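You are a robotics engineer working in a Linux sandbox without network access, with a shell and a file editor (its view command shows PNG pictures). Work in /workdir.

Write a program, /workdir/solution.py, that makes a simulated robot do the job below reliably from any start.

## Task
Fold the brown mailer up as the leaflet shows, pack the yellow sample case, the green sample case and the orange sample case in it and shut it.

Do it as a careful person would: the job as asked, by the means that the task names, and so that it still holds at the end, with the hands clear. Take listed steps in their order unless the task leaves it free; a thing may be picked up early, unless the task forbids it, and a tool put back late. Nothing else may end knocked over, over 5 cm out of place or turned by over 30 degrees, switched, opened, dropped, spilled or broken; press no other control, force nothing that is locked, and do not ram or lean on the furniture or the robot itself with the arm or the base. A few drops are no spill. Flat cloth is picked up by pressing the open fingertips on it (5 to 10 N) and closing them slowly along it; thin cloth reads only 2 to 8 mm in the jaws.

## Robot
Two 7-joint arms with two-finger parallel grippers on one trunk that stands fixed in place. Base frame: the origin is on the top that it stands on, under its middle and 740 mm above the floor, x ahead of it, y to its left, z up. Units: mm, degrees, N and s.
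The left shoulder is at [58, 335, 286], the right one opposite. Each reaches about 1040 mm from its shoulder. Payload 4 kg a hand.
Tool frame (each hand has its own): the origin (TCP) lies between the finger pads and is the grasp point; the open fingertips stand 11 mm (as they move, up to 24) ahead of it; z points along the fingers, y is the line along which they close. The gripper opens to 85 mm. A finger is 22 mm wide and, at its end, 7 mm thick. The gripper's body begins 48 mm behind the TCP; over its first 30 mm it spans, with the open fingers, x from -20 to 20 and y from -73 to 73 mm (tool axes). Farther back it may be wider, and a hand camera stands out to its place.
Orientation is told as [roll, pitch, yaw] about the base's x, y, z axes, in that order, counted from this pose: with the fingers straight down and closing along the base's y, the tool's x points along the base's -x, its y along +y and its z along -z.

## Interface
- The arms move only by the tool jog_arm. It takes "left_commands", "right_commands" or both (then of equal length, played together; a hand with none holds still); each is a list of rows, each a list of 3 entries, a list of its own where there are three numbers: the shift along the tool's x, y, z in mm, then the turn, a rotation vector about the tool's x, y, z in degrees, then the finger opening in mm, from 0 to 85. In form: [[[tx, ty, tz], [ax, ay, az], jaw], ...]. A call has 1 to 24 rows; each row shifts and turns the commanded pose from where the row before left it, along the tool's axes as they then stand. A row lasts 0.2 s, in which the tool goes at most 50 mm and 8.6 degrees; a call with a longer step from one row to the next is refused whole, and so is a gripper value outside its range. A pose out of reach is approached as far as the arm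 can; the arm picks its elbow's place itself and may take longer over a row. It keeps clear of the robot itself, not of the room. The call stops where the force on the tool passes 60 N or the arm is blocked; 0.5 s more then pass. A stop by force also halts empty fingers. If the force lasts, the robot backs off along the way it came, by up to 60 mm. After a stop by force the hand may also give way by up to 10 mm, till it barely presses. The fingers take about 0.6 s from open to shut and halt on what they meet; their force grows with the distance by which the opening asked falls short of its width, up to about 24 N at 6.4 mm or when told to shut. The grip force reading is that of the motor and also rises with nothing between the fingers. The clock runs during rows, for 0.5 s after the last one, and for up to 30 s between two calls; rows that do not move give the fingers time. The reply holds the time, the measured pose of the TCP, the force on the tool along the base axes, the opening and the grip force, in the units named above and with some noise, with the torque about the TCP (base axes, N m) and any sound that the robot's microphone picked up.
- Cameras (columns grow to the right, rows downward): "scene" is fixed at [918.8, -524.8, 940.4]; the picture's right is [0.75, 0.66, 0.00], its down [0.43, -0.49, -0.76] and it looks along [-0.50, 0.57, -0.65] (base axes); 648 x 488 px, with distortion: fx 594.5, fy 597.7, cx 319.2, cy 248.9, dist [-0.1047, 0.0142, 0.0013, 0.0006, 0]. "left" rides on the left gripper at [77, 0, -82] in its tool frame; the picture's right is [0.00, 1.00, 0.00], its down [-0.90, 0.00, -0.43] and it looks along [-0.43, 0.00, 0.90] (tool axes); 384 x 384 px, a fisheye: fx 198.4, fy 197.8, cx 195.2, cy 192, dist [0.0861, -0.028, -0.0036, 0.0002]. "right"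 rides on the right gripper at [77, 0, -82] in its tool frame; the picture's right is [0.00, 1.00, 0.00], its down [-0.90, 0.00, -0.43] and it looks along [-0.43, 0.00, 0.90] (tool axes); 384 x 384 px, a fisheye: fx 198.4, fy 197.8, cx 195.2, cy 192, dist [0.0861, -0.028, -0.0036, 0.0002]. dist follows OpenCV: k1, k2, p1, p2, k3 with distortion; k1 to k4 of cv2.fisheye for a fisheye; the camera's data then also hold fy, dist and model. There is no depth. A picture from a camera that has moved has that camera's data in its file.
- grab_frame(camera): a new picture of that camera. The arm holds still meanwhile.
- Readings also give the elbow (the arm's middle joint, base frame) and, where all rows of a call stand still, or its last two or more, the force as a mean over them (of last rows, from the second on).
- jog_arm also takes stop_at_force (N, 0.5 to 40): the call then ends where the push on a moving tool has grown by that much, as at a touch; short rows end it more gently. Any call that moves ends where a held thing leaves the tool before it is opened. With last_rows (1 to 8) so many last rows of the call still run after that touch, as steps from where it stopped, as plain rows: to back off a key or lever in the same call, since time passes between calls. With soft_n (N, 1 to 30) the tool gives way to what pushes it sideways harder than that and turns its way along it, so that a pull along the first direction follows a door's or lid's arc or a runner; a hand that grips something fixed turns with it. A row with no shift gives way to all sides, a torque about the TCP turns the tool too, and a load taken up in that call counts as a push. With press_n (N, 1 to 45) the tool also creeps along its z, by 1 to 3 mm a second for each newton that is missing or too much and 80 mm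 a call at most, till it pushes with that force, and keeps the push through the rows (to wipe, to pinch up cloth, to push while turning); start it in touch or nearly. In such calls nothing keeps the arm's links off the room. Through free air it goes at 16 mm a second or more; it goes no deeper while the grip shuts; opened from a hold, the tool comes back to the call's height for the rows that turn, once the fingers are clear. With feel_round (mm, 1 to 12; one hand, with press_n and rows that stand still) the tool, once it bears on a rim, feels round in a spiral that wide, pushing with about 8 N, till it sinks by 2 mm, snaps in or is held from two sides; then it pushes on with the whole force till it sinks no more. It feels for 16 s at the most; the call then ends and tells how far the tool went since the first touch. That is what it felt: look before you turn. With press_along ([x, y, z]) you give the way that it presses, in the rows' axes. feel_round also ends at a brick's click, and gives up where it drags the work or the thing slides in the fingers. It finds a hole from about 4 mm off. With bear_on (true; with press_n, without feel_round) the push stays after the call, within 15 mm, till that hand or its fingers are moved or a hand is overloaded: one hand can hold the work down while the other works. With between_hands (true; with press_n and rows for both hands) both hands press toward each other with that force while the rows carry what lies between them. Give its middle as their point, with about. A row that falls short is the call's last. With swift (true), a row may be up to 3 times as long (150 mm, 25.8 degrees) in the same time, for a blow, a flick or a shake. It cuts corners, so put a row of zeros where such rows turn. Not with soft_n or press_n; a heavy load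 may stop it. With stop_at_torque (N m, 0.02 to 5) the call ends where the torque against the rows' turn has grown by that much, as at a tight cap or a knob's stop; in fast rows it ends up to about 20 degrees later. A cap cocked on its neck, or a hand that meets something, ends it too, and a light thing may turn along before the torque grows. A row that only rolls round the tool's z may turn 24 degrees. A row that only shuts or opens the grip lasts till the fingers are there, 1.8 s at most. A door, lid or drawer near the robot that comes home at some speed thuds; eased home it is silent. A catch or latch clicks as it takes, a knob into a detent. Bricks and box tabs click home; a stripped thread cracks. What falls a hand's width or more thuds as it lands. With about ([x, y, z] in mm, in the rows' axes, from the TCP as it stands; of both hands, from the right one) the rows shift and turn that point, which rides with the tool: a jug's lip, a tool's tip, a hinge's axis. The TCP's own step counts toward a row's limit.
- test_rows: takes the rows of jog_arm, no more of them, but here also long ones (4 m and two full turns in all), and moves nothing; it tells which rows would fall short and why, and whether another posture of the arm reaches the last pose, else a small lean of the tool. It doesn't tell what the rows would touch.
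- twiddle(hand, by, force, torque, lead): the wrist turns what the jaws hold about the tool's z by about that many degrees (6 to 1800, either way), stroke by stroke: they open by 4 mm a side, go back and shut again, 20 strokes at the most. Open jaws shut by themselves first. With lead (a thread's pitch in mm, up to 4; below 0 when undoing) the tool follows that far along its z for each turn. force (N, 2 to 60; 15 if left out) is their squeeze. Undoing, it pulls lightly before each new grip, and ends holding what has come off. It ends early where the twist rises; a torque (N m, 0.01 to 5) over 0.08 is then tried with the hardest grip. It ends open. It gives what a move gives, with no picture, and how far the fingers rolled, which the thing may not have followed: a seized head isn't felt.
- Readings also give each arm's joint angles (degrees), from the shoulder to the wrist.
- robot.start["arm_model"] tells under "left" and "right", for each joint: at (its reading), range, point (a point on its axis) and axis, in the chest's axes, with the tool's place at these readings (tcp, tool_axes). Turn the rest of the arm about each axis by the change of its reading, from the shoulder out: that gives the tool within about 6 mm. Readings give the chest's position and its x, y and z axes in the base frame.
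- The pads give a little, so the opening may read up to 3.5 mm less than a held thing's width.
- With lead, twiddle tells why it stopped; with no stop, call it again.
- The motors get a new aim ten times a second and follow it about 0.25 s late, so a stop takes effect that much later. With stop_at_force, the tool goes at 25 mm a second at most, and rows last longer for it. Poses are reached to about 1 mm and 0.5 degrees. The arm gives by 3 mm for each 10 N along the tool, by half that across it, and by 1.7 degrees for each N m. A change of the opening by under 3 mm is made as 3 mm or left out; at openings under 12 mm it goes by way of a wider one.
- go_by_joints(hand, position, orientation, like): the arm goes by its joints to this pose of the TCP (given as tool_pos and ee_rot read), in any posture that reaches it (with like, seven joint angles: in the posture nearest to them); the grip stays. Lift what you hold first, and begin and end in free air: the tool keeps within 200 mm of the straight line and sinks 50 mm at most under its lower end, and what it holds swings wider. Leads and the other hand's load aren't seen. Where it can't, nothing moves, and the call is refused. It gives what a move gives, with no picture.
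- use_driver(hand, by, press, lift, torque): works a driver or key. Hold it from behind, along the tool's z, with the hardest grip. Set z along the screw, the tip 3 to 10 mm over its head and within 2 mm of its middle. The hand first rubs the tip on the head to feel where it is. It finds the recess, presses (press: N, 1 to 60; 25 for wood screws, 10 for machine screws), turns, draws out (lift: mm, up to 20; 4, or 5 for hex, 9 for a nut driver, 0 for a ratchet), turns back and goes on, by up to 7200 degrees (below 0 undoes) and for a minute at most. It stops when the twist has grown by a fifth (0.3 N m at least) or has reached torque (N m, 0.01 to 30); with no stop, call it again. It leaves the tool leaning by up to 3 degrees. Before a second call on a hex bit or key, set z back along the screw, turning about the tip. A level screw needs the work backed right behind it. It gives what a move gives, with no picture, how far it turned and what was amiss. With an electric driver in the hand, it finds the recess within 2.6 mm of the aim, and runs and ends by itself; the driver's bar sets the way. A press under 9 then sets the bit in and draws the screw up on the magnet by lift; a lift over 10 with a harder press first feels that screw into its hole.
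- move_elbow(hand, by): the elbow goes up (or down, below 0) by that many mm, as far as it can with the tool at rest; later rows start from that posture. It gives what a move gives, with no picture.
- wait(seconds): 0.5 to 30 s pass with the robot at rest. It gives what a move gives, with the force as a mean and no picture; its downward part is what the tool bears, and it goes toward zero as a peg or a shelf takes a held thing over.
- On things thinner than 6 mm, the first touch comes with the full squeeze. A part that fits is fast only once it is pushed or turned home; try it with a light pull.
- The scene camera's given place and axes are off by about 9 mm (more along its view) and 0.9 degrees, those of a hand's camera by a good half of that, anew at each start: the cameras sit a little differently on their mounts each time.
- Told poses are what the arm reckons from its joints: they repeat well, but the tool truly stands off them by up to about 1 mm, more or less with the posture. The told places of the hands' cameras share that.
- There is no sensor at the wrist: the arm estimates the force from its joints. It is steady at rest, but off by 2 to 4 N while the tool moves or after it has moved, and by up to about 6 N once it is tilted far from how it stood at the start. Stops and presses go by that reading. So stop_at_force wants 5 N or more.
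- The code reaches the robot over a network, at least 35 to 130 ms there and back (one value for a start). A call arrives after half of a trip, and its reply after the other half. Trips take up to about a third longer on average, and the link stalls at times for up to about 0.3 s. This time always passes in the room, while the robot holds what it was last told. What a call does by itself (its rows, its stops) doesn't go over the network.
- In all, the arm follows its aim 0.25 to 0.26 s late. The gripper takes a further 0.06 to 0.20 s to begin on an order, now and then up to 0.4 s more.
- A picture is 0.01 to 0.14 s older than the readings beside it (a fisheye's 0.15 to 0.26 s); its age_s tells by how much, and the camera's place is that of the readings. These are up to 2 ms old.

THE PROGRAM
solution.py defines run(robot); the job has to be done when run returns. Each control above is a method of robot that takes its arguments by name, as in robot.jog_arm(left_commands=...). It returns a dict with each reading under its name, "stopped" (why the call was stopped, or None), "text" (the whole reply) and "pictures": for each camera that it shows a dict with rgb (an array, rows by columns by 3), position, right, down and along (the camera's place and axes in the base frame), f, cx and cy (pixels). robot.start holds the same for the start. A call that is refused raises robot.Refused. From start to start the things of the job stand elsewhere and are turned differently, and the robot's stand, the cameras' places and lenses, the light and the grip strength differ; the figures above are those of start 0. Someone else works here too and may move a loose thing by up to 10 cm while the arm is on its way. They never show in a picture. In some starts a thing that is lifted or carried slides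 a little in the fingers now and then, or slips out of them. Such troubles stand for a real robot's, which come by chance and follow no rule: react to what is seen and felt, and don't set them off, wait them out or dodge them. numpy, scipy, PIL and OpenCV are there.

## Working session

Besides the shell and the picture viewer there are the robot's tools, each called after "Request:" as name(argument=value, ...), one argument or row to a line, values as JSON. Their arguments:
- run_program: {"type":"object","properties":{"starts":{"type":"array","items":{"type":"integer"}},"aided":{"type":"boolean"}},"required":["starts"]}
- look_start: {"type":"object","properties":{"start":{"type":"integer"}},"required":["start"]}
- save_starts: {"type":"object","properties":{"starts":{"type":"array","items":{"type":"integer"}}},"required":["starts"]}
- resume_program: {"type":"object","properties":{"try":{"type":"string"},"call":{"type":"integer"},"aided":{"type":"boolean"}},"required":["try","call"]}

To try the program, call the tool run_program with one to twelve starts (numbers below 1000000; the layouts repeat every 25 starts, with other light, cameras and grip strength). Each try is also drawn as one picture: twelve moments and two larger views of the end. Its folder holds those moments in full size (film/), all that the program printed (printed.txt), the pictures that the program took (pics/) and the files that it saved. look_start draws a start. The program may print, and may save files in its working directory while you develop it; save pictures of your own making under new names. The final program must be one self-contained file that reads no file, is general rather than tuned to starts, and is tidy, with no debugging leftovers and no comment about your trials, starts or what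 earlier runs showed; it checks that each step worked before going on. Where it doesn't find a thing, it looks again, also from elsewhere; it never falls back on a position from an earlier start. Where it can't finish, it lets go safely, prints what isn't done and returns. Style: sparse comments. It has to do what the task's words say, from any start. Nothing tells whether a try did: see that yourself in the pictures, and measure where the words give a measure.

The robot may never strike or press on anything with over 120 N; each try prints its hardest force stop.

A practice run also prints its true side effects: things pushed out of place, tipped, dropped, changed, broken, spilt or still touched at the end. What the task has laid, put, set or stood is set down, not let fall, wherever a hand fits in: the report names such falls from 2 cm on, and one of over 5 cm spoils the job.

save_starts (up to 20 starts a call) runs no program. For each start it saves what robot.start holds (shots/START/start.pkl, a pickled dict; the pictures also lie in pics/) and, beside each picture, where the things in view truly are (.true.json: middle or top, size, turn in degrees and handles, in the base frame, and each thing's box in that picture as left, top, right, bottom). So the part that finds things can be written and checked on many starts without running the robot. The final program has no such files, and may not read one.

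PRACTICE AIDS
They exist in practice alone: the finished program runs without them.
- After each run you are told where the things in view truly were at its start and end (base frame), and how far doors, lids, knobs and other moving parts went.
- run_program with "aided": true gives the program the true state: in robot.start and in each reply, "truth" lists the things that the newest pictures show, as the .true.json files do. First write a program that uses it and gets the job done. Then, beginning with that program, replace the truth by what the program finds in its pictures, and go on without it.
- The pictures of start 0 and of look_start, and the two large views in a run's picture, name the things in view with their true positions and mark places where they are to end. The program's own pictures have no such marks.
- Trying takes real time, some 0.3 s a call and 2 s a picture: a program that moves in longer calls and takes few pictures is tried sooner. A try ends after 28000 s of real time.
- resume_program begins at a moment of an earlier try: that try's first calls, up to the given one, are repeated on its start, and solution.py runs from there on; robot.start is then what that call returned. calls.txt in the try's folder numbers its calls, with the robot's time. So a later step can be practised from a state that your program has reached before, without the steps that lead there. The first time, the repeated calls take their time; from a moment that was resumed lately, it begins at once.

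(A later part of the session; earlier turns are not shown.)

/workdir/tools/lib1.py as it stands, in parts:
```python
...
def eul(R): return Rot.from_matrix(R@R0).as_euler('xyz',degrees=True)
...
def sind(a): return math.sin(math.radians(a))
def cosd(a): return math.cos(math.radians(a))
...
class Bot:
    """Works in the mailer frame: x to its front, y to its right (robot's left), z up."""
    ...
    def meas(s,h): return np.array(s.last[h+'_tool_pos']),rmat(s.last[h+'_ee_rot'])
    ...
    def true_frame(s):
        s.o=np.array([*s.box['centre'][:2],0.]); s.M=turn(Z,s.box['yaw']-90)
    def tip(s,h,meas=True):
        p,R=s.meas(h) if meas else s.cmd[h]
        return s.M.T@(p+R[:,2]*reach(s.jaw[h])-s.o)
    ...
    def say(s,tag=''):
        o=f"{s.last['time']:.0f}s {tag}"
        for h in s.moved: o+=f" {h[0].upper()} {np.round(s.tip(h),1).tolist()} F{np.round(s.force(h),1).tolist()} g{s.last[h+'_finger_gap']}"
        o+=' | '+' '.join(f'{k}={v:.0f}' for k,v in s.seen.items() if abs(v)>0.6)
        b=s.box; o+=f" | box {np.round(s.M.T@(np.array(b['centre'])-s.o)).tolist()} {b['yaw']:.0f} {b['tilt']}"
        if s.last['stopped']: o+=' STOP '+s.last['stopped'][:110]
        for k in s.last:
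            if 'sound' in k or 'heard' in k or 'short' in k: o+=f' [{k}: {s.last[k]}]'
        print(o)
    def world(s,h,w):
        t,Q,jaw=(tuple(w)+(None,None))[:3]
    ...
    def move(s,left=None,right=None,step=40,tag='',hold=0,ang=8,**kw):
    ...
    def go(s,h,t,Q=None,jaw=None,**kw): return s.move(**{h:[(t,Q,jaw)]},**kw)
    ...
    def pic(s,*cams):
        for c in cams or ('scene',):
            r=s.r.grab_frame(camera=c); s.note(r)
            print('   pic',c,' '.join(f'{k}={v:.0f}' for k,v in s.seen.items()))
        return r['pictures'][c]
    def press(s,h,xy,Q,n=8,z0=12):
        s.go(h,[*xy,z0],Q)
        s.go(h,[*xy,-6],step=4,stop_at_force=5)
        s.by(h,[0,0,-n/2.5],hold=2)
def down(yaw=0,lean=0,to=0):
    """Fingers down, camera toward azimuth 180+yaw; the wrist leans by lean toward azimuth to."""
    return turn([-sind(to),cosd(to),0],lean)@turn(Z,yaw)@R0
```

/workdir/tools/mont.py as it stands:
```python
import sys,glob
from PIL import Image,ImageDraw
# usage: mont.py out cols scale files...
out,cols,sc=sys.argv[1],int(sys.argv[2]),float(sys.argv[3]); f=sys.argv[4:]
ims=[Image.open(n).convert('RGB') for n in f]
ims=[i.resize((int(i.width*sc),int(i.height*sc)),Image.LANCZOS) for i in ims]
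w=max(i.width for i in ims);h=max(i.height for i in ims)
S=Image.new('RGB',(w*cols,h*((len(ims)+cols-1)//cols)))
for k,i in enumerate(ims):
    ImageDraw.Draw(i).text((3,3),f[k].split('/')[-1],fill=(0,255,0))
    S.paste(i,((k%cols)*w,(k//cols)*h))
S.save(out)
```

```bash
cd /workdir; d=$(ls -d runs/* | tail -1); cut -c1-260 $d/printed.txt; python3 tools/mont.py view/a.png 3 1.2 $(ls $d/pics/*.png | tail -12)
```

```text
3s  L [-0.4, 150.4, 200.1] F[0.1, 0.9, -3.1] g0.0 R [127.9, -50.6, 150.5] F[-0.1, -0.9, 0.9] g0.0 |  | box [0.0, 0.0, 2.0] 90 0
{} time: 2.6
left_tool_pos: [238.6, 254.5, 221.9]
left_ee_rot: [-25.0, 0.0, -0.2]
left_contact_force: [0.1, 0.9, -3.1]
left_torque: [-0.38, -0.03, 0.18]
left_finger_gap: 0.0
left_grip_force: 14.3
left_joint angles: [42.9, -14.7, 49.5, 138.4, -16.9, 55.0, -164.2]
left_elbow: [-9.2, 404.9, 694.0]
right_tool_pos: [366.9, 37.2, 173.7]
right_ee_rot: [14.9, 0.1, 0.0]
right_contact_force: [-0.1, -0.9, 0.9]
right_torque: [-0.06, -0.1, -0.12]
right_finger_gap: 0.0
right_grip_force: 16.0
right_joint angles: [39.1, 24.8, -5.2, 103.8, -12.9, 41.9, 145.2]
right_elbow: [200.2, -223.1, 667.9]
left joints allow a turn about the tool's z of: [350.0, -20.0]
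right joints allow a turn about the tool's z of: [360.0, -100.0]
chest position: [0.0, 0.1, 285.8]
chest axes: [[1.0, 0.0001, 0.0], [-0.0001, 1.0, 0.0], [0.0, 0.0, 1.0]]
9s  L [5.1, 114.6, 128.1] F[1.1, 2.0, -1.6] g0.0 |  | box [0.0, 0.0, 2.0] 90 0
10s  L [5.9, 115.2, 125.2] F[1.2, -1.1, -3.2] g0.0 |  | box [0.0, 0.0, 2.0] 90 0
11s  L [7.9, 115.2, 123.0] F[0.8, -0.8, -2.5] g0.0 |  | box [0.0, 0.0, 2.0] 90 0
12s  R [133.3, -50.1, 11.6] F[-0.8, 0.1, 1.1] g0.0 |  | box [0.0, 0.0, 2.0] 90 0
14s  R [133.9, -50.3, 0.6] F[0.5, -0.9, 1.8] g0.0 |  | box [0.0, 0.0, 2.0] 90 0 STOP stopped in row 5 (right hand): the force on the tool changed by as much as was asked; the commanded pose now l
15s  R [133.9, -50.2, 0.6] F[0.8, -0.8, 1.6] g0.0 |  | box [0.0, 0.0, 2.0] 90 0
16s  R [132.3, -49.8, 0.8] F[0.7, -0.6, 1.2] g0.0 |  | box [0.0, 0.0, 2.0] 90 0
17s  R [129.6, -49.1, 0.7] F[1.0, -0.4, 1.4] g0.0 |  | box [0.0, 0.0, 2.0] 90 0
18s  R [127.3, -49.2, 0.9] F[1.3, -0.4, 1.3] g0.0 |  | box [-1.0, 0.0, 2.0] 90 0
20s  R [126.6, -49.8, 0.7] F[1.2, -0.2, 1.3] g0.0 |  | box [-2.0, 0.0, 2.0] 90 0
21s  R [125.0, -49.3, 0.9] F[1.3, -0.3, 1.0] g0.0 |  | box [-3.0, 0.0, 2.0] 90 0
22s  R [125.1, -49.3, 0.9] F[1.1, -0.2, 0.9] g0.0 |  | box [-3.0, 0.0, 2.0] 90 0
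   pic scene F=-0 lfe=0 ro=0 rt=-0 lo=-0 rfe=-0 ri=-0 lt=0 rbe=0 li=0 B=-0
   pic right F=-0 lfe=0 ro=0 rt=-0 lo=-0 rfe=-0 ri=-0 lt=0 rbe=0 li=0 B=-0
   pic left F=-0 lfe=0 ro=0 rt=-0 lo=-0 rfe=-0 ri=-0 lt=0 rbe=0 li=0 B=-0
23s 3 R [125.0, -49.6, 4.3] F[0.5, 0.2, 0.8] g0.0 |  | box [-4.0, 0.0, 2.0] 90 0
25s 6 R [125.0, -49.6, 7.5] F[-0.1, 0.5, 0.2] g0.0 |  | box [-4.0, 0.0, 2.0] 90 0
26s 10 R [124.3, -49.6, 11.1] F[0.0, 0.6, -0.1] g0.0 |  | box [-4.0, 0.0, 2.0] 90 0
27s 15 R [123.0, -49.4, 16.2] F[-0.3, 0.9, 0.3] g0.0 |  | box [-4.0, 0.0, 2.0] 90 0
29s 20 R [121.3, -49.4, 21.7] F[-0.1, 0.6, 0.4] g0.0 |  | box [-4.0, 0.0, 2.0] 90 0
30s 30 R [117.0, -50.1, 30.8] F[-1.0, 1.1, -0.5] g0.0 |  | box [-4.0, 0.0, 2.0] 90 0
   pic scene F=-0 lfe=0 ro=0 rt=-0 lo=0 rfe=-0 ri=-0 rbe=0 lt=-0 li=0 B=0
   pic right F=-0 lfe=0 ro=0 rt=-0 lo=0 rfe=-0 ri=-0 rbe=0 lt=-0 li=0 B=0
   pic left F=-0 lfe=0 ro=0 rt=-0 lo=0 rfe=-0 ri=-0 rbe=0 lt=-0 li=0 B=0
32s  R [109.7, -49.5, 30.1] F[-0.5, 0.4, 0.1] g0.0 |  | box [-4.0, 0.0, 2.0] 90 0
34s  R [99.6, -49.6, 29.8] F[0.1, 0.1, 0.6] g0.0 |  | box [-4.0, 0.0, 2.0] 90 0
36s  R [89.8, -49.3, 29.8] F[-0.6, 0.4, 0.3] g0.0 |  | box [-4.0, 0.0, 2.0] 90 0
38s  R [79.4, -49.3, 30.3] F[-0.6, 0.8, -0.0] g0.0 |  | box [-4.0, 0.0, 2.0] 90 0
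39s  R [69.4, -49.8, 30.1] F[-0.8, 1.0, -0.0] g0.0 |  | box [-4.0, 0.0, 2.0] 90 0
40s  R [65.1, -49.5, 29.6] F[-0.8, 0.9, 0.0] g0.0 |  | box [-4.0, 0.0, 2.0] 90 0
   pic scene F=-0 lfe=0 lo=0 lt=-0 ro=0 rt=-0 rfe=-0 ri=-0 li=0 rbe=0 B=0
   pic right F=-0 lfe=0 lo=0 lt=-0 ro=0 rt=-0 rfe=-0 ri=-0 li=0 rbe=0 B=0
   pic left F=-0 lfe=0 lo=0 lt=-0 ro=0 rt=-0 rfe=-0 ri=-0 li=0 rbe=0 B=0
42s  R [69.2, -49.1, 29.5] F[-0.9, 0.5, -0.5] g0.0 |  | box [-4.0, 0.0, 2.0] 90 0
43s  R [73.9, -49.5, 29.2] F[-0.2, 0.4, -0.7] g0.0 |  | box [-4.0, 0.0, 2.0] 90 0
45s  R [79.1, -49.5, 29.6] F[0.3, 1.0, -0.9] g0.0 |  | box [-4.0, 0.0, 2.0] 90 0
46s  R [89.2, -48.9, 29.4] F[0.7, 0.4, -0.9] g0.0 |  | box [-4.0, 0.0, 2.0] 90 0
48s  R [99.5, -49.3, 29.5] F[0.4, -0.4, -0.7] g0.0 |  | box [-4.0, 0.0, 2.0] 90 0
51s  R [64.2, -49.6, 44.3] F[-0.5, 0.3, 0.3] g0.0 |  | box [-4.0, 0.0, 2.0] 90 0
52s  R [60.2, -49.3, 44.5] F[-0.1, 0.5, 0.2] g0.0 |  | box [-4.0, 0.0, 2.0] 90 0
54s  R [54.5, -49.3, 44.1] F[-0.8, 0.7, 0.8] g0.0 |  | box [-4.0, 0.0, 2.0] 90 0
55s  R [48.8, -49.3, 44.7] F[-0.5, 1.0, 1.0] g0.0 |  | box [-4.0, 0.0, 2.0] 90 0
57s  R [59.4, -49.7, 44.5] F[-1.2, 0.4, 0.3] g0.0 |  | box [-4.0, 0.0, 2.0] 90 0
58s  R [68.6, -49.5, 44.6] F[-1.1, 0.9, 0.8] g0.0 |  | box [-4.0, 0.0, 2.0] 90 0
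60s  R [78.9, -49.2, 44.9] F[-1.1, 0.0, 0.6] g0.0 |  | box [-4.0, 0.0, 2.0] 90 0
61s  R [88.7, -49.2, 44.2] F[-0.6, -0.6, 0.2] g0.0 |  | box [-4.0, 0.0, 2.0] 90 0
   pic scene F=-0 lfe=0 lo=0 ro=0 rt=-0 lt=-0 rfe=-0 ri=-0 rbe=0 li=0 B=0
   pic right F=-0 lfe=0 lo=0 ro=0 rt=-0 lt=-0 rfe=-0 ri=-0 rbe=0 li=0 B=0
   pic left F=-0 lfe=0 lo=0 ro=0 rt=-0 lt=-0 rfe=-0 ri=-0 rbe=0 li=0 B=0
```

```bash
cd /workdir; python3 - <<'E'
s=open('tools/lib1.py').read()
s=s.replace("""        print(o)
    def world""","""        extra=[l for l in s.last['text'].split('\\n') if not l.startswith(('time','left_','right_','chest','left joints','right joints','stopped'))]
        if extra: o+=' ## '+' / '.join(extra)[:300]
        for h in s.moved:
            e=np.linalg.norm(s.meas(h)[0]-s.cmd[h][0])
            if e>8: o+=f' !!{h} off {e:.0f} j{s.last[h+"_joint angles"]}'
        print(o)
    def world""")
s=s.replace("""        for k in s.last:
            if 'sound' in k or 'heard' in k or 'short' in k: o+=f' [{k}: {s.last[k]}]'
""","")
s=s.replace("s.last['stopped'][:110]","s.last['stopped'][11:75]")
s=s.replace("f'{k}={v:.0f}' for k,v in s.seen.items()))\n        return r","f'{k}={v:.0f}' if abs(v)>.6 else k for k,v in s.seen.items()))\n        return r")
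open('tools/lib1.py','w').write(s)
E
cat > tools/last.sh <<'E'
#!/bin/bash
# last.sh [npics] [cols] [scale]
cd /workdir; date; d=$(ls -d runs/* | tail -1); echo $d; cut -c1-300 $d/printed.txt
[ -n "$1" ] && python3 tools/mont.py view/a.png ${2:-3} ${3:-1} $(ls $d/pics/*.png | grep -v /000_ | tail -$1)
true
E
chmod +x tools/last.sh
cat tools/lib1.py > solution.py; cat >> solution.py <<'E'
def run(robot):
    b=Bot(robot); b.true_frame()
    b.move(left=[([0,100,200],down(0,10,90),0)],right=[([128,-100,150],down(0,20,-90),0)])
    b.press('left',[10,60],None,12)
    b.press('right',[133,-60],None,0)
    z=b.tip('right',False)[2]+0.7
    b.go('right',[133,-60,z])
    for x in (129,127,125):
        b.go('right',[x,-60,z],hold=2)
    for a in (3,6,10,20,30):
        b.go('right',[54+11+60*cosd(a),-60,z+60*sind(a)],hold=2,step=3,tag=a)
    b.pic('scene','right')
    for x in (100,80,70,65):
        b.go('right',[x,-60,30],hold=2,step=5)
    b.pic('scene','right')
    for x in (70,80,100):
        b.go('right',[x,-60,30],hold=2,step=5)
    for x in (65,55,45,60,70,90):
        b.go('right',[x,-60,45],hold=2,step=5)
    b.pic('scene','right')
E
```

```text
(no output)
```

Request:
run_program(
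  starts=[18],
  aided=true,
)

```text
start 18: the program ran to its end; ended at 43 s after 35 calls; force stops 0; side effects: mailer is still touched; picture: runs/007_start18/film.png
truly, at the start (base frame, mm): brown mailer middle [260.0, 45.0, 2.0], turned 92.0 degrees; yellow sample case middle [319.0, -342.0, 9.0], turned -31.0 degrees; brown mailer inside top [256.0, 45.0, 3.0], turned 92.0 degrees; green sample case middle [45.0, -206.0, 9.0], turned 39.0 degrees; orange sample case middle [326.0, 329.0, 9.0], turned -90.0 degrees; brown mailer right front ear middle [340.0, 167.0, 2.0], turned to -0.0 degrees (shut 90.0, open 0.0); brown mailer front wall middle [345.0, 48.0, 2.0], turned to 0.0 degrees (shut 90.0, open 0.0); brown mailer right outer wall middle [255.0, 175.0, 2.0], turned to -0.0 degrees (shut 90.0, open 0.0); brown mailer right wall top middle [254.0, 209.0, 2.0], turned to 0.0 degrees (shut 90.0, open 0.0); brown mailer right inner wall middle [253.0, 244.0, 2.0], turned to 0.0 degrees (shut 90.0, open 0.0); brown mailer left front ear middle [349.0, -71.0, 2.0], turned to -0.0 degrees (shut 90.0, open 0.0); brown mailer right back ear middle [172.0, 160.0, 2.0], turned to 0.0 degrees (shut 90.0, open 0.0); brown mailer back wall middle [175.0, 41.0, 2.0], turned to -0.0 degrees (shut 90.0, open 0.0); brown mailer left outer wall middle [265.0, -85.0, 2.0], turned to -0.0 degrees (shut 90.0, open 0.0); red cord reel middle [260.0, -425.0, 15.0], turned 90.0 degrees; brown mailer left inner wall middle [268.0, -154.0, 2.0], turned to 0.0 degrees (shut 90.0, open 0.0)
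truly, at the end (base frame, mm): brown mailer middle [257.0, 45.0, 2.0], turned 91.0 degrees; yellow sample case middle [319.0, -342.0, 9.0], turned -31.0 degrees; brown mailer inside top [253.0, 45.0, 3.0], turned 91.0 degrees; green sample case middle [45.0, -206.0, 9.0], turned 39.0 degrees; orange sample case middle [326.0, 329.0, 9.0], turned -90.0 degrees; brown mailer right outer wall middle [256.0, 175.0, 2.0], turned to 0.0 degrees (shut 90.0, open 0.0); brown mailer left front ear middle [343.0, -73.0, 2.0], turned to 0.0 degrees (shut 90.0, open 0.0); brown mailer front wall middle [343.0, 46.0, 2.0], turned to 0.0 degrees (shut 90.0, open 0.0); brown mailer right front ear middle [340.0, 165.0, 2.0], turned to 0.0 degrees (shut 90.0, open 0.0); brown mailer right wall top middle [255.0, 210.0, 2.0], turned to -0.0 degrees (shut 90.0, open 0.0); brown mailer right back ear middle [172.0, 163.0, 2.0], turned to 0.0 degrees (shut 90.0, open 0.0); brown mailer back wall middle [172.0, 44.0, 2.0], turned to 0.0 degrees (shut 90.0, open 0.0); brown mailer left outer wall middle [259.0, -85.0, 2.0], turned to 0.0 degrees (shut 90.0, open 0.0); brown mailer right inner wall middle [255.0, 244.0, 2.0], turned to -0.0 degrees (shut 90.0, open 0.0); brown mailer left wall top middle [260.0, -120.0, 2.0], turned to -0.0 degrees (shut 90.0, open 0.0); brown mailer left inner wall middle [260.0, -154.0, 2.0], turned to 0.0 degrees (shut 90.0, open 0.0)
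truly, parts that move: brown mailer right front ear turns from 90 (shut) to 0 (open) degrees: -0 at the start, -0 to -0 on the way, 0 at the end; brown mailer front wall turns from 90 (shut) to 0 (open) degrees: 0 at the start, 0 to 0 on the way, 0 at the end; brown mailer right outer wall turns from 90 (shut) to 0 (open) degrees: -0 at the start, -0 to -0 on the way, 0 at the end; brown mailer right wall top turns from 90 (shut) to 0 (open) degrees: 0 at the start, 0 to 0 on the way, -0 at the end; brown mailer right inner wall turns from 90 (shut) to 0 (open) degrees: 0 at the start, 0 to 0 on the way, -0 at the end; brown mailer left front ear turns from 90 (shut) to 0 (open) degrees: -0 at the start, -0 to -0 on the way, 0 at the end; brown mailer right back ear turns from 90 (shut) to 0 (open) degrees: 0 at the start, 0 to 0 on the way, 0 at the end; brown mailer back wall turns from 90 (shut) to 0 (open) degrees: -0 at the start, -0 to -0 on the way, 0 at the end
l changed by as much as w
7s  L [10.3, 60.8, 2.2] F[-3.4, 1.8, 15.2] g0.0 |  | box [0.0, 0.0, 2.0] 92 0
8s  R [132.2, -60.2, 11.8] F[-0.3, 0.0, 0.4] g0.0 |  | box [0.0, 0.0, 2.0] 92 0
10s  R [132.8, -60.5, 1.1] F[-0.7, 0.1, 1.3] g0.0 |  | box [0.0, 0.0, 2.0] 92 0 STOP row 5 (right hand): the force on the tool changed by as much as 
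11s  R [133.0, -60.3, 1.1] F[-0.6, 0.3, 0.8] g0.0 |  | box [0.0, 0.0, 2.0] 92 0
12s  R [132.6, -59.3, 1.3] F[-0.4, 0.4, 0.0] g0.0 |  | box [0.0, 0.0, 2.0] 92 0
13s  R [129.0, -59.6, 2.5] F[0.3, 0.5, -0.3] g0.0 |  | box [0.0, 0.0, 2.0] 92 0
14s  R [127.3, -59.4, 2.2] F[1.4, 0.1, -0.2] g0.0 |  | box [-1.0, 0.0, 2.0] 92 0
15s  R [124.8, -59.4, 2.3] F[0.6, 0.4, -0.3] g0.0 |  | box [-3.0, 0.0, 2.0] 91 0
16s 3 R [124.7, -59.5, 4.8] F[0.3, 0.4, -0.6] g0.0 |  | box [-3.0, 0.0, 2.0] 91 0
18s 6 R [124.5, -59.8, 8.4] F[0.2, 0.6, -0.8] g0.0 |  | box [-3.0, 0.0, 2.0] 91 0
19s 10 R [123.8, -59.6, 12.5] F[0.3, 0.9, -1.2] g0.0 |  | box [-3.0, 0.0, 2.0] 91 0
21s 20 R [121.0, -59.7, 22.6] F[0.3, -0.3, -1.0] g0.0 |  | box [-3.0, 0.0, 2.0] 91 0
22s 30 R [116.7, -59.8, 31.6] F[-0.0, 0.3, -0.8] g0.0 |  | box [-3.0, 0.0, 2.0] 91 0
   pic scene ro lfe F rfe rt rbe B ri lo lt rw
   pic right ro lfe F rfe rt rbe B ri lo lt rw
24s  R [100.2, -59.7, 30.4] F[1.2, 0.1, -1.2] g0.0 |  | box [-3.0, 0.0, 2.0] 91 0
26s  R [80.1, -59.3, 29.8] F[0.7, 0.3, -1.1] g0.0 |  | box [-3.0, 0.0, 2.0] 91 0
28s  R [70.0, -60.0, 30.2] F[1.1, 0.0, -0.9] g0.0 |  | box [-3.0, 0.0, 2.0] 91 0
29s  R [64.7, -59.9, 30.1] F[1.8, 0.5, -0.6] g0.0 |  | box [-3.0, 0.0, 2.0] 91 0
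   pic scene ro lfe F rfe rt lo rbe B lt ri li
   pic right ro lfe F rfe rt lo rbe B lt ri li
30s  R [70.2, -59.8, 29.6] F[0.9, -0.1, -0.5] g0.0 |  | box [-3.0, 0.0, 2.0] 91 0
31s  R [79.7, -59.9, 30.0] F[0.1, -0.2, -1.3] g0.0 |  | box [-3.0, 0.0, 2.0] 91 0
33s  R [99.7, -59.7, 30.5] F[-0.3, 0.6, -0.9] g0.0 |  | box [-3.0, 0.0, 2.0] 91 0
36s  R [64.8, -60.4, 45.6] F[0.3, -0.0, -1.5] g0.0 |  | box [-3.0, 0.0, 2.0] 91 0
37s  R [55.1, -60.2, 44.8] F[1.2, -0.1, -0.8] g0.0 |  | box [-3.0, 0.0, 2.0] 91 0
38s  R [44.5, -59.9, 45.6] F[1.2, 0.2, -1.3] g0.0 |  | box [-3.0, 0.0, 2.0] 91 0
40s  R [59.2, -60.2, 45.3] F[-0.2, -0.3, -0.5] g0.0 |  | box [-3.0, 0.0, 2.0] 91 0
41s  R [69.1, -59.8, 45.6] F[-0.2, -0.1, -0.1] g0.0 |  | box [-3.0, 0.0, 2.0] 91 0
43s  R [89.4, -59.8, 45.4] F[-0.1, 0.2, -0.1] g0.0 |  | box [-3.0, 0.0, 2.0] 91 0
   pic scene ro lfe F rfe rt rbe B lo ri lt li
   pic right ro lfe F rfe rt rbe B lo ri lt li
```

```bash
cd /workdir; cat tools/lib1.py > solution.py; cat >> solution.py <<'E'
def run(robot):
    b=Bot(robot); b.true_frame()
    b.move(left=[([-20,20,200],down(0,10,180),80)],right=[([128,-200,200],down(-90,0,0),0)])
    b.press('left',[-30,20],None,14)
    b.go('right',[133,-20,60],down(-180,15,0))
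    b.press('right',[135,-20],None,0)
    z=b.tip('right',False)[2]+0.3
    b.go('right',[133,-20,z])
    for x in (129,127,125,123):
        b.go('right',[x,-20,z],hold=2)
    for a in (3,6,10,20,30):
        b.go('right',[54+9+60*cosd(a),-20,z+60*sind(a)],hold=2,step=3,tag=a)
    b.pic('scene','right')
    for x in (100,80,70,65):
        b.go('right',[x,-20,30],hold=2,step=5)
    b.pic('scene','right')
    for x in (70,80,100):
        b.go('right',[x,-20,30],hold=2,step=5)
    for x in (65,55,45,60,70,90):
        b.go('right',[x,-20,45],hold=2,step=5)
    b.pic('scene','right')
E
```

```text
(no output)
```

Request:
run_program(
  starts=[18],
  aided=true,
)

```text
start 18: the program ran to its end; ended at 47 s after 37 calls; force stops 0; side effects: mailer is still touched; picture: runs/008_start18/film.png
truly, at the start (base frame, mm): brown mailer middle [260.0, 45.0, 2.0], turned 92.0 degrees; yellow sample case middle [319.0, -342.0, 9.0], turned -31.0 degrees; brown mailer inside top [256.0, 45.0, 3.0], turned 92.0 degrees; green sample case middle [45.0, -206.0, 9.0], turned 39.0 degrees; orange sample case middle [326.0, 329.0, 9.0], turned -90.0 degrees; brown mailer right front ear middle [340.0, 167.0, 2.0], turned to -0.0 degrees (shut 90.0, open 0.0); brown mailer front wall middle [345.0, 48.0, 2.0], turned to 0.0 degrees (shut 90.0, open 0.0); brown mailer right outer wall middle [255.0, 175.0, 2.0], turned to -0.0 degrees (shut 90.0, open 0.0); brown mailer right wall top middle [254.0, 209.0, 2.0], turned to 0.0 degrees (shut 90.0, open 0.0); brown mailer right inner wall middle [253.0, 244.0, 2.0], turned to 0.0 degrees (shut 90.0, open 0.0); brown mailer left front ear middle [349.0, -71.0, 2.0], turned to -0.0 degrees (shut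 90.0, open 0.0); brown mailer right back ear middle [172.0, 160.0, 2.0], turned to 0.0 degrees (shut 90.0, open 0.0); brown mailer back wall middle [175.0, 41.0, 2.0], turned to -0.0 degrees (shut 90.0, open 0.0); brown mailer left outer wall middle [265.0, -85.0, 2.0], turned to -0.0 degrees (shut 90.0, open 0.0); red cord reel middle [260.0, -425.0, 15.0], turned 90.0 degrees; brown mailer left inner wall middle [268.0, -154.0, 2.0], turned to 0.0 degrees (shut 90.0, open 0.0)
truly, at the end (base frame, mm): brown mailer middle [260.0, 45.0, 2.0], turned 92.0 degrees; yellow sample case middle [319.0, -342.0, 9.0], turned -31.0 degrees; brown mailer inside top [256.0, 45.0, 3.0], turned 92.0 degrees; green sample case middle [45.0, -206.0, 9.0], turned 39.0 degrees; orange sample case middle [326.0, 329.0, 9.0], turned -90.0 degrees; brown mailer back wall middle [175.0, 41.0, 2.0], turned to 0.0 degrees (shut 90.0, open 0.0); brown mailer front wall middle [345.0, 48.0, 2.0], turned to -0.0 degrees (shut 90.0, open 0.0); brown mailer right back ear middle [172.0, 160.0, 2.0], turned to 0.0 degrees (shut 90.0, open 0.0); brown mailer right outer wall middle [255.0, 175.0, 2.0], turned to 0.0 degrees (shut 90.0, open 0.0); brown mailer left front ear middle [349.0, -71.0, 2.0], turned to -0.0 degrees (shut 90.0, open 0.0); brown mailer lid middle [91.0, 38.0, 2.0], turned to -0.0 degrees (shut 90.0, open 0.0); brown mailer right wall top middle [254.0, 209.0, 2.0], turned to -0.0 degrees (shut 90.0, open 0.0); brown mailer left back ear middle [181.0, -77.0, 2.0], turned to 0.0 degrees (shut 90.0, open 0.0); brown mailer right front ear middle [340.0, 167.0, 2.0], turned to 0.0 degrees (shut 90.0, open 0.0); brown mailer left outer wall middle [265.0, -85.0, 2.0],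 turned to 0.0 degrees (shut 90.0, open 0.0); brown mailer right lid wing middle [87.0, 148.0, 2.0], turned to 0.0 degrees (shut 90.0, open 0.0)
truly, parts that move: brown mailer right front ear turns from 90 (shut) to 0 (open) degrees: -0 at the start, -0 to -0 on the way, 0 at the end; brown mailer front wall turns from 90 (shut) to 0 (open) degrees: 0 at the start, 0 to 0 on the way, -0 at the end; brown mailer right outer wall turns from 90 (shut) to 0 (open) degrees: -0 at the start, -0 to -0 on the way, 0 at the end; brown mailer right wall top turns from 90 (shut) to 0 (open) degrees: 0 at the start, 0 to 0 on the way, -0 at the end; brown mailer right inner wall turns from 90 (shut) to 0 (open) degrees: 0 at the start, 0 to 0 on the way, -0 at the end; brown mailer left front ear turns from 90 (shut) to 0 (open) degrees: -0 at the start, -0 to -0 on the way, -0 at the end; brown mailer right back ear turns from 90 (shut) to 0 (open) degrees: 0 at the start, 0 to 0 on the way, 0 at the end; brown mailer back wall turns from 90 (shut) to 0 (open) degrees: -0 at the start, -0 to -0 on the way, 0 at the end
] F[-0.4, 1.1, -1.2] g0.0 |  | box [0.0, 0.0, 2.0] 92 0
11s  R [134.2, -20.4, 11.7] F[0.8, 1.2, -1.3] g0.0 |  | box [0.0, 0.0, 2.0] 92 0
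12s  R [134.3, -20.6, 1.0] F[1.4, 1.5, 0.1] g0.0 |  | box [0.0, 0.0, 2.0] 92 0 STOP row 5 (right hand): the force on the tool changed by as much as 
14s  R [134.2, -20.4, 1.1] F[1.5, 1.5, -0.3] g0.0 |  | box [0.0, 0.0, 2.0] 92 0
14s  R [132.9, -19.7, 1.8] F[1.5, 1.5, -0.5] g0.0 |  | box [0.0, 0.0, 2.0] 92 0
16s  R [129.8, -19.4, 2.6] F[2.2, 1.1, 1.0] g0.0 |  | box [0.0, 0.0, 2.0] 92 0
17s  R [127.7, -19.6, 2.7] F[2.5, 1.2, 2.0] g0.0 |  | box [0.0, 0.0, 2.0] 92 0
18s  R [125.2, -19.5, 2.5] F[2.4, 0.9, 2.0] g0.0 |  | box [0.0, 0.0, 2.0] 92 0
19s  R [123.0, -19.7, 2.6] F[2.3, 1.4, 1.4] g0.0 |  | box [0.0, 0.0, 2.0] 92 0
20s 3 R [122.6, -19.5, 4.9] F[0.4, 0.6, -1.1] g0.0 |  | box [0.0, 0.0, 2.0] 92 0
22s 6 R [122.9, -19.5, 7.4] F[0.4, 0.6, -0.9] g0.0 |  | box [0.0, 0.0, 2.0] 92 0
23s 10 R [122.8, -19.8, 12.2] F[0.2, 0.8, -0.9] g0.0 |  | box [0.0, 0.0, 2.0] 92 0
25s 20 R [119.4, -19.5, 22.4] F[1.2, 1.1, -1.0] g0.0 |  | box [0.0, 0.0, 2.0] 92 0
27s 30 R [115.0, -20.1, 31.2] F[0.9, 1.2, -1.7] g0.0 |  | box [0.0, 0.0, 2.0] 92 0
   pic scene B F rbe ro lfe L rt lbe rfe lo rw
   pic right B F rbe ro lfe L rt lbe rfe lo rw
28s  R [100.3, -19.8, 30.8] F[1.1, 1.4, -0.3] g0.0 |  | box [0.0, 0.0, 2.0] 92 0
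30s  R [80.4, -20.0, 30.4] F[0.5, 1.3, -0.9] g0.0 |  | box [0.0, 0.0, 2.0] 92 0
32s  R [70.7, -19.4, 30.8] F[0.4, 0.6, -1.1] g0.0 |  | box [0.0, 0.0, 2.0] 92 0
33s  R [65.2, -19.1, 30.2] F[0.4, 0.5, -0.9] g0.0 |  | box [0.0, 0.0, 2.0] 92 0
   pic scene F B rbe lfe ro L lo rfe rt lbe rw
   pic right F B rbe lfe ro L lo rfe rt lbe rw
34s  R [70.2, -18.9, 30.0] F[0.1, 0.0, -0.8] g0.0 |  | box [0.0, 0.0, 2.0] 92 0
35s  R [80.5, -19.4, 30.4] F[0.1, -0.0, -1.4] g0.0 |  | box [0.0, 0.0, 2.0] 92 0
37s  R [99.9, -19.6, 30.5] F[1.0, 0.3, -0.5] g0.0 |  | box [0.0, 0.0, 2.0] 92 0
40s  R [65.2, -19.4, 45.1] F[0.1, 0.4, -1.2] g0.0 |  | box [0.0, 0.0, 2.0] 92 0
41s  R [55.6, -19.8, 45.7] F[-0.4, 1.0, -1.1] g0.0 |  | box [0.0, 0.0, 2.0] 92 0
42s  R [45.8, -19.7, 45.4] F[0.0, 1.4, -1.0] g0.0 |  | box [0.0, 0.0, 2.0] 92 0
44s  R [60.5, -19.4, 45.3] F[-0.6, 1.6, -0.3] g0.0 |  | box [0.0, 0.0, 2.0] 92 0
45s  R [70.1, -19.7, 45.4] F[-0.2, 0.9, -0.4] g0.0 |  | box [0.0, 0.0, 2.0] 92 0
47s  R [90.4, -19.7, 45.0] F[0.3, 0.9, -0.1] g0.0 |  | box [0.0, 0.0, 2.0] 92 0
   pic scene B F rbe ro lfe L rt lbe rfe lo rw
   pic right B F rbe ro lfe L rt lbe rfe lo rw
```

```bash
cd /workdir; tools/last.sh 6 4 1 | head -16
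```

```text
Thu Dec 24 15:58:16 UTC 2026
runs/008_start18
3s  L [-20.2, 20.3, 199.8] F[-1.3, -1.4, 0.9] g81.2 R [127.5, -200.3, 199.8] F[0.1, 1.1, 0.2] g0.0 |  | box [0.0, 0.0, 2.0] 92 0
5s  L [-29.6, 20.5, 11.3] F[0.0, -2.1, 2.4] g81.2 |  | box [0.0, 0.0, 2.0] 92 0
6s  L [-30.6, 20.5, 3.4] F[-1.1, -1.5, 1.1] g85.1 |  | box [0.0, 0.0, 2.0] 92 0 STOP row 4 (left hand): the force on the tool changed by as much as w
7s  L [-29.9, 20.0, 2.8] F[0.5, -1.2, 17.7] g82.5 |  | box [0.0, 0.0, 2.0] 92 0
10s  R [132.1, -20.0, 59.4] F[-0.4, 1.1, -1.2] g0.0 |  | box [0.0, 0.0, 2.0] 92 0
11s  R [134.2, -20.4, 11.7] F[0.8, 1.2, -1.3] g0.0 |  | box [0.0, 0.0, 2.0] 92 0
12s  R [134.3, -20.6, 1.0] F[1.4, 1.5, 0.1] g0.0 |  | box [0.0, 0.0, 2.0] 92 0 STOP row 5 (right hand): the force on the tool changed by as much as 
14s  R [134.2, -20.4, 1.1] F[1.5, 1.5, -0.3] g0.0 |  | box [0.0, 0.0, 2.0] 92 0
14s  R [132.9, -19.7, 1.8] F[1.5, 1.5, -0.5] g0.0 |  | box [0.0, 0.0, 2.0] 92 0
16s  R [129.8, -19.4, 2.6] F[2.2, 1.1, 1.0] g0.0 |  | box [0.0, 0.0, 2.0] 92 0
17s  R [127.7, -19.6, 2.7] F[2.5, 1.2, 2.0] g0.0 |  | box [0.0, 0.0, 2.0] 92 0
18s  R [125.2, -19.5, 2.5] F[2.4, 0.9, 2.0] g0.0 |  | box [0.0, 0.0, 2.0] 92 0
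19s  R [123.0, -19.7, 2.6] F[2.3, 1.4, 1.4] g0.0 |  | box [0.0, 0.0, 2.0] 92 0
20s 3 R [122.6, -19.5, 4.9] F[0.4, 0.6, -1.1] g0.0 |  | box [0.0, 0.0, 2.0] 92 0
```

```bash
cd /workdir; cat tools/lib1.py > solution.py; cat >> solution.py <<'E'
def run(robot):
    b=Bot(robot)
    P=[340,-200]
    b.move(right=[([*P,100],down(0,0,0),0)])
    def probe(yaw,lean,to,z,jaw=0):
        Q=down(yaw,lean,to)
        b.move(right=[([*P,25],None),([*P,25],Q,jaw),([*P,z+6],Q)],tag='.')
        for dz in (0,-2):
            b.go('right',[*P,z+dz],step=3,hold=2,tag=f'{yaw} {lean} {to} j{jaw} e{np.round(eul(b.meas("right")[1])-eul(Q),1)}')
    probe(0,0,0,-1.5)
    for lean in (10,20,35,50):
        probe(0,lean,0,11*sind(lean)-3)
    b.move(right=[([*P,40],down(0,0,0)),([*P,40],down(-90,0,0))])
    probe(-90,0,0,-1.5)
    for lean in (10,20,35,45):
        probe(-90,lean,0,7*sind(lean)-3)
    b.pic('scene','right')
    probe(-90,0,0,-1.5,85)
    probe(-90,0,0,-1.5,50)
    b.go('right',[*P,60],down(-90,0,0),0)
    b.go('left',[340,-20,140],down(0,25,90),85)
    b.pic('scene','left','right')
    b.go('left',[340,40,140],down(90,0,90),85)
    b.pic('scene','left','right')
E
```

```text
(no output)
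```

Request:
run_program(
  starts=[7],
  aided=true,
)

```text
start 7: the program ran to its end; ended at 62 s after 49 calls; force stops 0; side effects: none; picture: runs/009_start7/film.png
truly, at the start (base frame, mm): brown mailer middle [239.0, 94.0, 2.0], turned 90.0 degrees; yellow sample case middle [79.0, -123.0, 9.0], turned 1.0 degrees; brown mailer inside top [235.0, 94.0, 3.0], turned 90.0 degrees; green sample case middle [149.0, -209.0, 9.0], turned 148.0 degrees; orange sample case middle [297.0, 413.0, 9.0], turned 151.0 degrees; brown mailer left front ear middle [323.0, -25.0, 2.0], turned to -0.0 degrees (shut 90.0, open 0.0); brown mailer front wall middle [324.0, 94.0, 2.0], turned to 0.0 degrees (shut 90.0, open 0.0); brown mailer left outer wall middle [239.0, -36.0, 2.0], turned to -0.0 degrees (shut 90.0, open 0.0); brown mailer left wall top middle [239.0, -71.0, 2.0], turned to 0.0 degrees (shut 90.0, open 0.0); brown mailer left inner wall middle [239.0, -105.0, 2.0], turned to 0.0 degrees (shut 90.0, open 0.0); brown mailer right front ear middle [323.0, 213.0, 2.0], turned to -0.0 degrees (shut 90.0, open 0.0); brown mailer left back ear middle [155.0, -25.0, 2.0], turned to 0.0 degrees (shut 90.0, open 0.0); brown mailer right inner wall middle [239.0, 293.0, 2.0], turned to 0.0 degrees (shut 90.0, open 0.0); brown mailer back wall middle [153.0, 94.0, 2.0], turned to -0.0 degrees (shut 90.0, open 0.0); brown mailer right wall top middle [239.0, 259.0, 2.0], turned to 0.0 degrees (shut 90.0, open 0.0); brown mailer right outer wall middle [239.0, 224.0, 2.0], turned to -0.0 degrees (shut 90.0, open 0.0)
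truly, at the end (base frame, mm): brown mailer middle [239.0, 94.0, 2.0], turned 90.0 degrees; yellow sample case middle [79.0, -123.0, 9.0], turned 1.0 degrees; brown mailer inside top [235.0, 94.0, 3.0], turned 90.0 degrees; green sample case middle [149.0, -209.0, 9.0], turned 148.0 degrees; orange sample case middle [297.0, 413.0, 9.0], turned 151.0 degrees; brown mailer left front ear middle [323.0, -25.0, 2.0], turned to -0.0 degrees (shut 90.0, open 0.0); brown mailer left inner wall middle [239.0, -105.0, 2.0], turned to 0.0 degrees (shut 90.0, open 0.0); brown mailer front wall middle [324.0, 94.0, 2.0], turned to 0.0 degrees (shut 90.0, open 0.0); brown mailer left outer wall middle [239.0, -36.0, 2.0], turned to -0.0 degrees (shut 90.0, open 0.0); brown mailer left wall top middle [239.0, -71.0, 2.0], turned to 0.0 degrees (shut 90.0, open 0.0); red cord reel middle [260.0, -375.0, 15.0], turned 90.0 degrees; brown mailer left back ear middle [155.0, -25.0, 2.0], turned to 0.0 degrees (shut 90.0, open 0.0); brown mailer back wall middle [153.0, 94.0, 2.0], turned to -0.0 degrees (shut 90.0, open 0.0); brown mailer right front ear middle [323.0, 213.0, 2.0], turned to -0.0 degrees (shut 90.0, open 0.0); rod knob middle [150.0, -380.0, 11.0], turned -90.0 degrees; brown mailer right outer wall middle [239.0, 224.0, 2.0], turned to -0.0 degrees (shut 90.0, open 0.0)
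truly, parts that move: brown mailer left front ear turns from 90 (shut) to 0 (open) degrees: -0 at the start, -0 to -0 on the way, -0 at the end; brown mailer front wall turns from 90 (shut) to 0 (open) degrees: 0 at the start, 0 to 0 on the way, 0 at the end; brown mailer left outer wall turns from 90 (shut) to 0 (open) degrees: -0 at the start, -0 to -0 on the way, -0 at the end; brown mailer left wall top turns from 90 (shut) to 0 (open) degrees: 0 at the start, 0 to 0 on the way, 0 at the end; brown mailer left inner wall turns from 90 (shut) to 0 (open) degrees: 0 at the start, 0 to 0 on the way, 0 at the end; brown mailer right front ear turns from 90 (shut) to 0 (open) degrees: -0 at the start, -0 to -0 on the way, -0 at the end; brown mailer left back ear turns from 90 (shut) to 0 (open) degrees: 0 at the start, 0 to 0 on the way, 0 at the end; brown mailer right inner wall turns from 90 (shut) to 0 (open) degrees: 0 at the start, 0 to 0 on the way, 0 at the end
 | box [239.0, 94.0, 2.0] 90 0
33s -90 10 0 j0 e[ 0.   0.1 -0. ] R [339.6, -199.6, 0.2] F[-0.7, -1.2, 11.0] g0.0 |  | box [239.0, 94.0, 2.0] 90 0
35s . R [340.0, -199.6, 5.2] F[0.2, 1.2, -1.1] g0.0 |  | box [239.0, 94.0, 2.0] 90 0
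36s -90 20 0 j0 e[-0.3  0.1 -0.1] R [339.6, -199.7, 1.3] F[-0.5, 0.5, 3.8] g0.0 |  | box [239.0, 94.0, 2.0] 90 0
37s -90 20 0 j0 e[-0.3  0.1 -0. ] R [339.7, -199.7, 1.3] F[-0.9, 0.2, 7.2] g0.0 |  | box [239.0, 94.0, 2.0] 90 0
38s . R [339.5, -199.8, 7.2] F[-0.2, 1.5, -0.2] g0.0 |  | box [239.0, 94.0, 2.0] 90 0
40s -90 35 0 j0 e[ 0.  -0.2  0.1] R [339.6, -200.0, 2.4] F[0.2, 1.6, 3.4] g0.0 |  | box [239.0, 94.0, 2.0] 90 0
41s -90 35 0 j0 e[-0.1 -0.1  0.1] R [339.7, -200.0, 2.4] F[-0.8, 1.0, 7.8] g0.0 |  | box [239.0, 94.0, 2.0] 90 0
42s . R [339.0, -199.7, 8.6] F[1.4, 0.1, -0.8] g0.0 |  | box [239.0, 94.0, 2.0] 90 0
44s -90 45 0 j0 e[-0.3 -0.  -0.1] R [339.1, -199.7, 3.1] F[1.2, 0.3, 2.2] g0.0 |  | box [239.0, 94.0, 2.0] 90 0
45s -90 45 0 j0 e[-0.3 -0.  -0.2] R [339.1, -199.7, 3.1] F[1.0, 0.0, 7.2] g0.0 |  | box [239.0, 94.0, 2.0] 90 0
   pic scene li lt lfe lo lbe F lw B
   pic right li lt lfe lo lbe F lw B
47s . R [339.3, -199.9, 4.6] F[0.4, -1.1, 0.0] g85.1 |  | box [239.0, 94.0, 2.0] 90 0
48s -90 0 0 j85 e[ 0.1  0.  -0.2] R [339.4, -199.7, -0.2] F[0.0, -0.6, 2.8] g85.1 |  | box [239.0, 94.0, 2.0] 90 0
50s -90 0 0 j85 e[ 0.   0.  -0.2] R [339.4, -199.7, -0.2] F[-0.8, -1.0, 8.4] g85.8 |  | box [239.0, 94.0, 2.0] 90 0
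51s . R [339.2, -200.1, 4.8] F[-0.7, 0.4, 0.5] g50.6 |  | box [239.0, 94.0, 2.0] 90 0
52s -90 0 0 j50 e[ 0.   0.  -0.2] R [339.1, -200.1, -0.2] F[-0.4, 0.4, 3.0] g50.6 |  | box [239.0, 94.0, 2.0] 90 0
53s -90 0 0 j50 e[ 0.   0.  -0.1] R [339.2, -200.1, -0.4] F[-1.0, -0.0, 8.7] g50.9 |  | box [239.0, 94.0, 2.0] 90 0
55s  R [339.3, -200.1, 60.2] F[0.7, 0.6, 0.2] g0.0 |  | box [239.0, 94.0, 2.0] 90 0
58s  L [340.5, -19.1, 139.9] F[-1.4, 0.5, -2.0] g85.1 |  | box [239.0, 94.0, 2.0] 90 0
   pic scene lfe li lo lt F lbe B rfe ro
   pic left lfe li lo lt F lbe B rfe ro
   pic right lfe li lo lt F lbe B rfe ro
62s  L [339.5, -3.0, 140.1] F[-1.5, 0.1, -1.8] g85.1 |  | box [239.0, 94.0, 2.0] 90 0 ## left hand out of reach, approached as far as the arm can: row 4 (row 4: joint 7 at its end (1 is at the shoulder); short by 3.0 mm and 5.0 degrees) !!left off 40 j[93.5, 69.0, 107.8, 121.5, -81.0, 99.4, -175.2]
   pic scene lfe li F lo lt lbe B rfe ro
   pic left lfe li F lo lt lbe B rfe ro
   pic right lfe li F lo lt lbe B rfe ro
```

```bash
cd /workdir; tools/last.sh 8 4 1 | grep -v 's \. ' | cut -c1-130
```

```text
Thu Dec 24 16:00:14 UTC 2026
runs/009_start7
2s  R [339.1, -199.8, 99.8] F[0.6, 0.7, 0.7] g0.0 |  | box [239.0, 94.0, 2.0] 90 0
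5s 0 0 0 j0 e[0.1 0.2 0. ] R [339.9, -199.4, -0.2] F[0.2, 0.5, 3.2] g0.0 |  | box [239.0, 94.0, 2.0] 90 0
6s 0 0 0 j0 e[0.2 0.1 0. ] R [339.9, -199.5, -0.2] F[-0.9, -0.1, 9.1] g0.0 |  | box [239.0, 94.0, 2.0] 90 0
9s 0 10 0 j0 e[-0.1  0.1  0. ] R [340.0, -199.6, 1.6] F[-0.6, 0.6, 7.6] g0.0 |  | box [239.0, 94.0, 2.0] 90 0
10s 0 10 0 j0 e[-0.1  0.   0. ] R [340.0, -199.6, 1.6] F[-1.4, 0.3, 12.8] g0.0 |  | box [239.0, 94.0, 2.0] 90 0
13s 0 20 0 j0 e[0.1 0.2 0.1] R [339.3, -200.1, 3.4] F[-1.5, 0.3, 9.2] g0.0 |  | box [239.0, 94.0, 2.0] 90 0
14s 0 20 0 j0 e[0.1 0.2 0.1] R [339.3, -200.1, 3.4] F[-2.1, 0.0, 14.1] g0.0 |  | box [239.0, 94.0, 2.0] 90 0
16s 0 35 0 j0 e[ 0.  -0.1  0. ] R [339.9, -199.8, 6.1] F[-0.2, 0.6, 7.3] g0.0 |  | box [239.0, 94.0, 2.0] 90 0
18s 0 35 0 j0 e[ 0.  -0.1  0. ] R [339.9, -199.8, 6.0] F[-1.2, 0.2, 13.3] g0.0 |  | box [239.0, 94.0, 2.0] 90 0
20s 0 50 0 j0 e[ 0.1 -0.1  0.1] R [339.7, -199.4, 8.3] F[1.5, 0.4, 6.7] g0.0 |  | box [239.0, 94.0, 2.0] 90 0
22s 0 50 0 j0 e[0.1 0.  0.1] R [339.7, -199.4, 8.3] F[1.2, -0.1, 11.1] g0.0 |  | box [239.0, 94.0, 2.0] 90 0
26s  R [339.6, -199.6, 40.5] F[0.3, 0.6, -0.3] g0.0 |  | box [239.0, 94.0, 2.0] 90 0
28s -90 0 0 j0 e[-0.2  0.1  0. ] R [340.0, -199.5, -0.4] F[-0.5, 0.3, 3.8] g0.0 |  | box [239.0, 94.0, 2.0] 90 0
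30s -90 0 0 j0 e[-0.1  0.2  0. ] R [340.0, -199.5, -0.4] F[-0.7, 0.2, 8.4] g0.0 |  | box [239.0, 94.0, 2.0] 90 0
32s -90 10 0 j0 e[-0.1  0.1 -0. ] R [339.6, -199.6, 0.3] F[0.0, -0.7, 5.8] g0.0 |  | box [239.0, 94.0, 2.0] 90 0
33s -90 10 0 j0 e[ 0.   0.1 -0. ] R [339.6, -199.6, 0.2] F[-0.7, -1.2, 11.0] g0.0 |  | box [239.0, 94.0, 2.0] 90 0
36s -90 20 0 j0 e[-0.3  0.1 -0.1] R [339.6, -199.7, 1.3] F[-0.5, 0.5, 3.8] g0.0 |  | box [239.0, 94.0, 2.0] 90 0
37s -90 20 0 j0 e[-0.3  0.1 -0. ] R [339.7, -199.7, 1.3] F[-0.9, 0.2, 7.2] g0.0 |  | box [239.0, 94.0, 2.0] 90 0
40s -90 35 0 j0 e[ 0.  -0.2  0.1] R [339.6, -200.0, 2.4] F[0.2, 1.6, 3.4] g0.0 |  | box [239.0, 94.0, 2.0] 90 0
41s -90 35 0 j0 e[-0.1 -0.1  0.1] R [339.7, -200.0, 2.4] F[-0.8, 1.0, 7.8] g0.0 |  | box [239.0, 94.0, 2.0] 90 0
44s -90 45 0 j0 e[-0.3 -0.  -0.1] R [339.1, -199.7, 3.1] F[1.2, 0.3, 2.2] g0.0 |  | box [239.0, 94.0, 2.0] 90 0
45s -90 45 0 j0 e[-0.3 -0.  -0.2] R [339.1, -199.7, 3.1] F[1.0, 0.0, 7.2] g0.0 |  | box [239.0, 94.0, 2.0] 90 0
   pic scene li lt lfe lo lbe F lw B
   pic right li lt lfe lo lbe F lw B
48s -90 0 0 j85 e[ 0.1  0.  -0.2] R [339.4, -199.7, -0.2] F[0.0, -0.6, 2.8] g85.1 |  | box [239.0, 94.0, 2.0] 90 0
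50s -90 0 0 j85 e[ 0.   0.  -0.2] R [339.4, -199.7, -0.2] F[-0.8, -1.0, 8.4] g85.8 |  | box [239.0, 94.0, 2.0] 90 0
52s -90 0 0 j50 e[ 0.   0.  -0.2] R [339.1, -200.1, -0.2] F[-0.4, 0.4, 3.0] g50.6 |  | box [239.0, 94.0, 2.0] 90 0
53s -90 0 0 j50 e[ 0.   0.  -0.1] R [339.2, -200.1, -0.4] F[-1.0, -0.0, 8.7] g50.9 |  | box [239.0, 94.0, 2.0] 90 0
55s  R [339.3, -200.1, 60.2] F[0.7, 0.6, 0.2] g0.0 |  | box [239.0, 94.0, 2.0] 90 0
58s  L [340.5, -19.1, 139.9] F[-1.4, 0.5, -2.0] g85.1 |  | box [239.0, 94.0, 2.0] 90 0
   pic scene lfe li lo lt F lbe B rfe ro
   pic left lfe li lo lt F lbe B rfe ro
   pic right lfe li lo lt F lbe B rfe ro
62s  L [339.5, -3.0, 140.1] F[-1.5, 0.1, -1.8] g85.1 |  | box [239.0, 94.0, 2.0] 90 0 ## left hand out of reach, approached as far
   pic scene lfe li F lo lt lbe B rfe ro
   pic left lfe li F lo lt lbe B rfe ro
   pic right lfe li F lo lt lbe B rfe ro
```

```bash
cd /workdir; cat tools/lib1.py > solution.py; cat >> solution.py <<'E'
def run(robot):
    b=Bot(robot); b.true_frame()
    b.move(left=[([-20,20,200],down(0,20,180),80)],right=[([128,-200,200],down(-90,0,0),0)])
    b.move(left=[([-30,20,10],None)]); b.go('left',[-30,20,1],step=3,hold=1)
    b.go('right',[133,-20,60],down(-180,0,0))
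    b.go('right',[133,-20,6]); z=0.6
    b.go('right',[133,-20,z],step=3)
    for x in (129,127,126):
        b.go('right',[x,-20,z],hold=2)
    for a in (3,6,10,20,30,45,60):
        b.go('right',[54+11+61*cosd(a),-20,z+58*sind(a)],hold=2,step=3,tag=a)
    b.pic('scene','right')
    for x in (80,70,65):
        b.go('right',[x,-20,48],hold=2,step=5)
    b.pic('scene','right')
    for x in (70,80,100):
        b.go('right',[x,-20,45],hold=2,step=5)
    for x in (65,55,45,60,70,90):
        b.go('right',[x,-20,45],hold=2,step=5)
    b.pic('scene','right')
E
```

```text
(no output)
```

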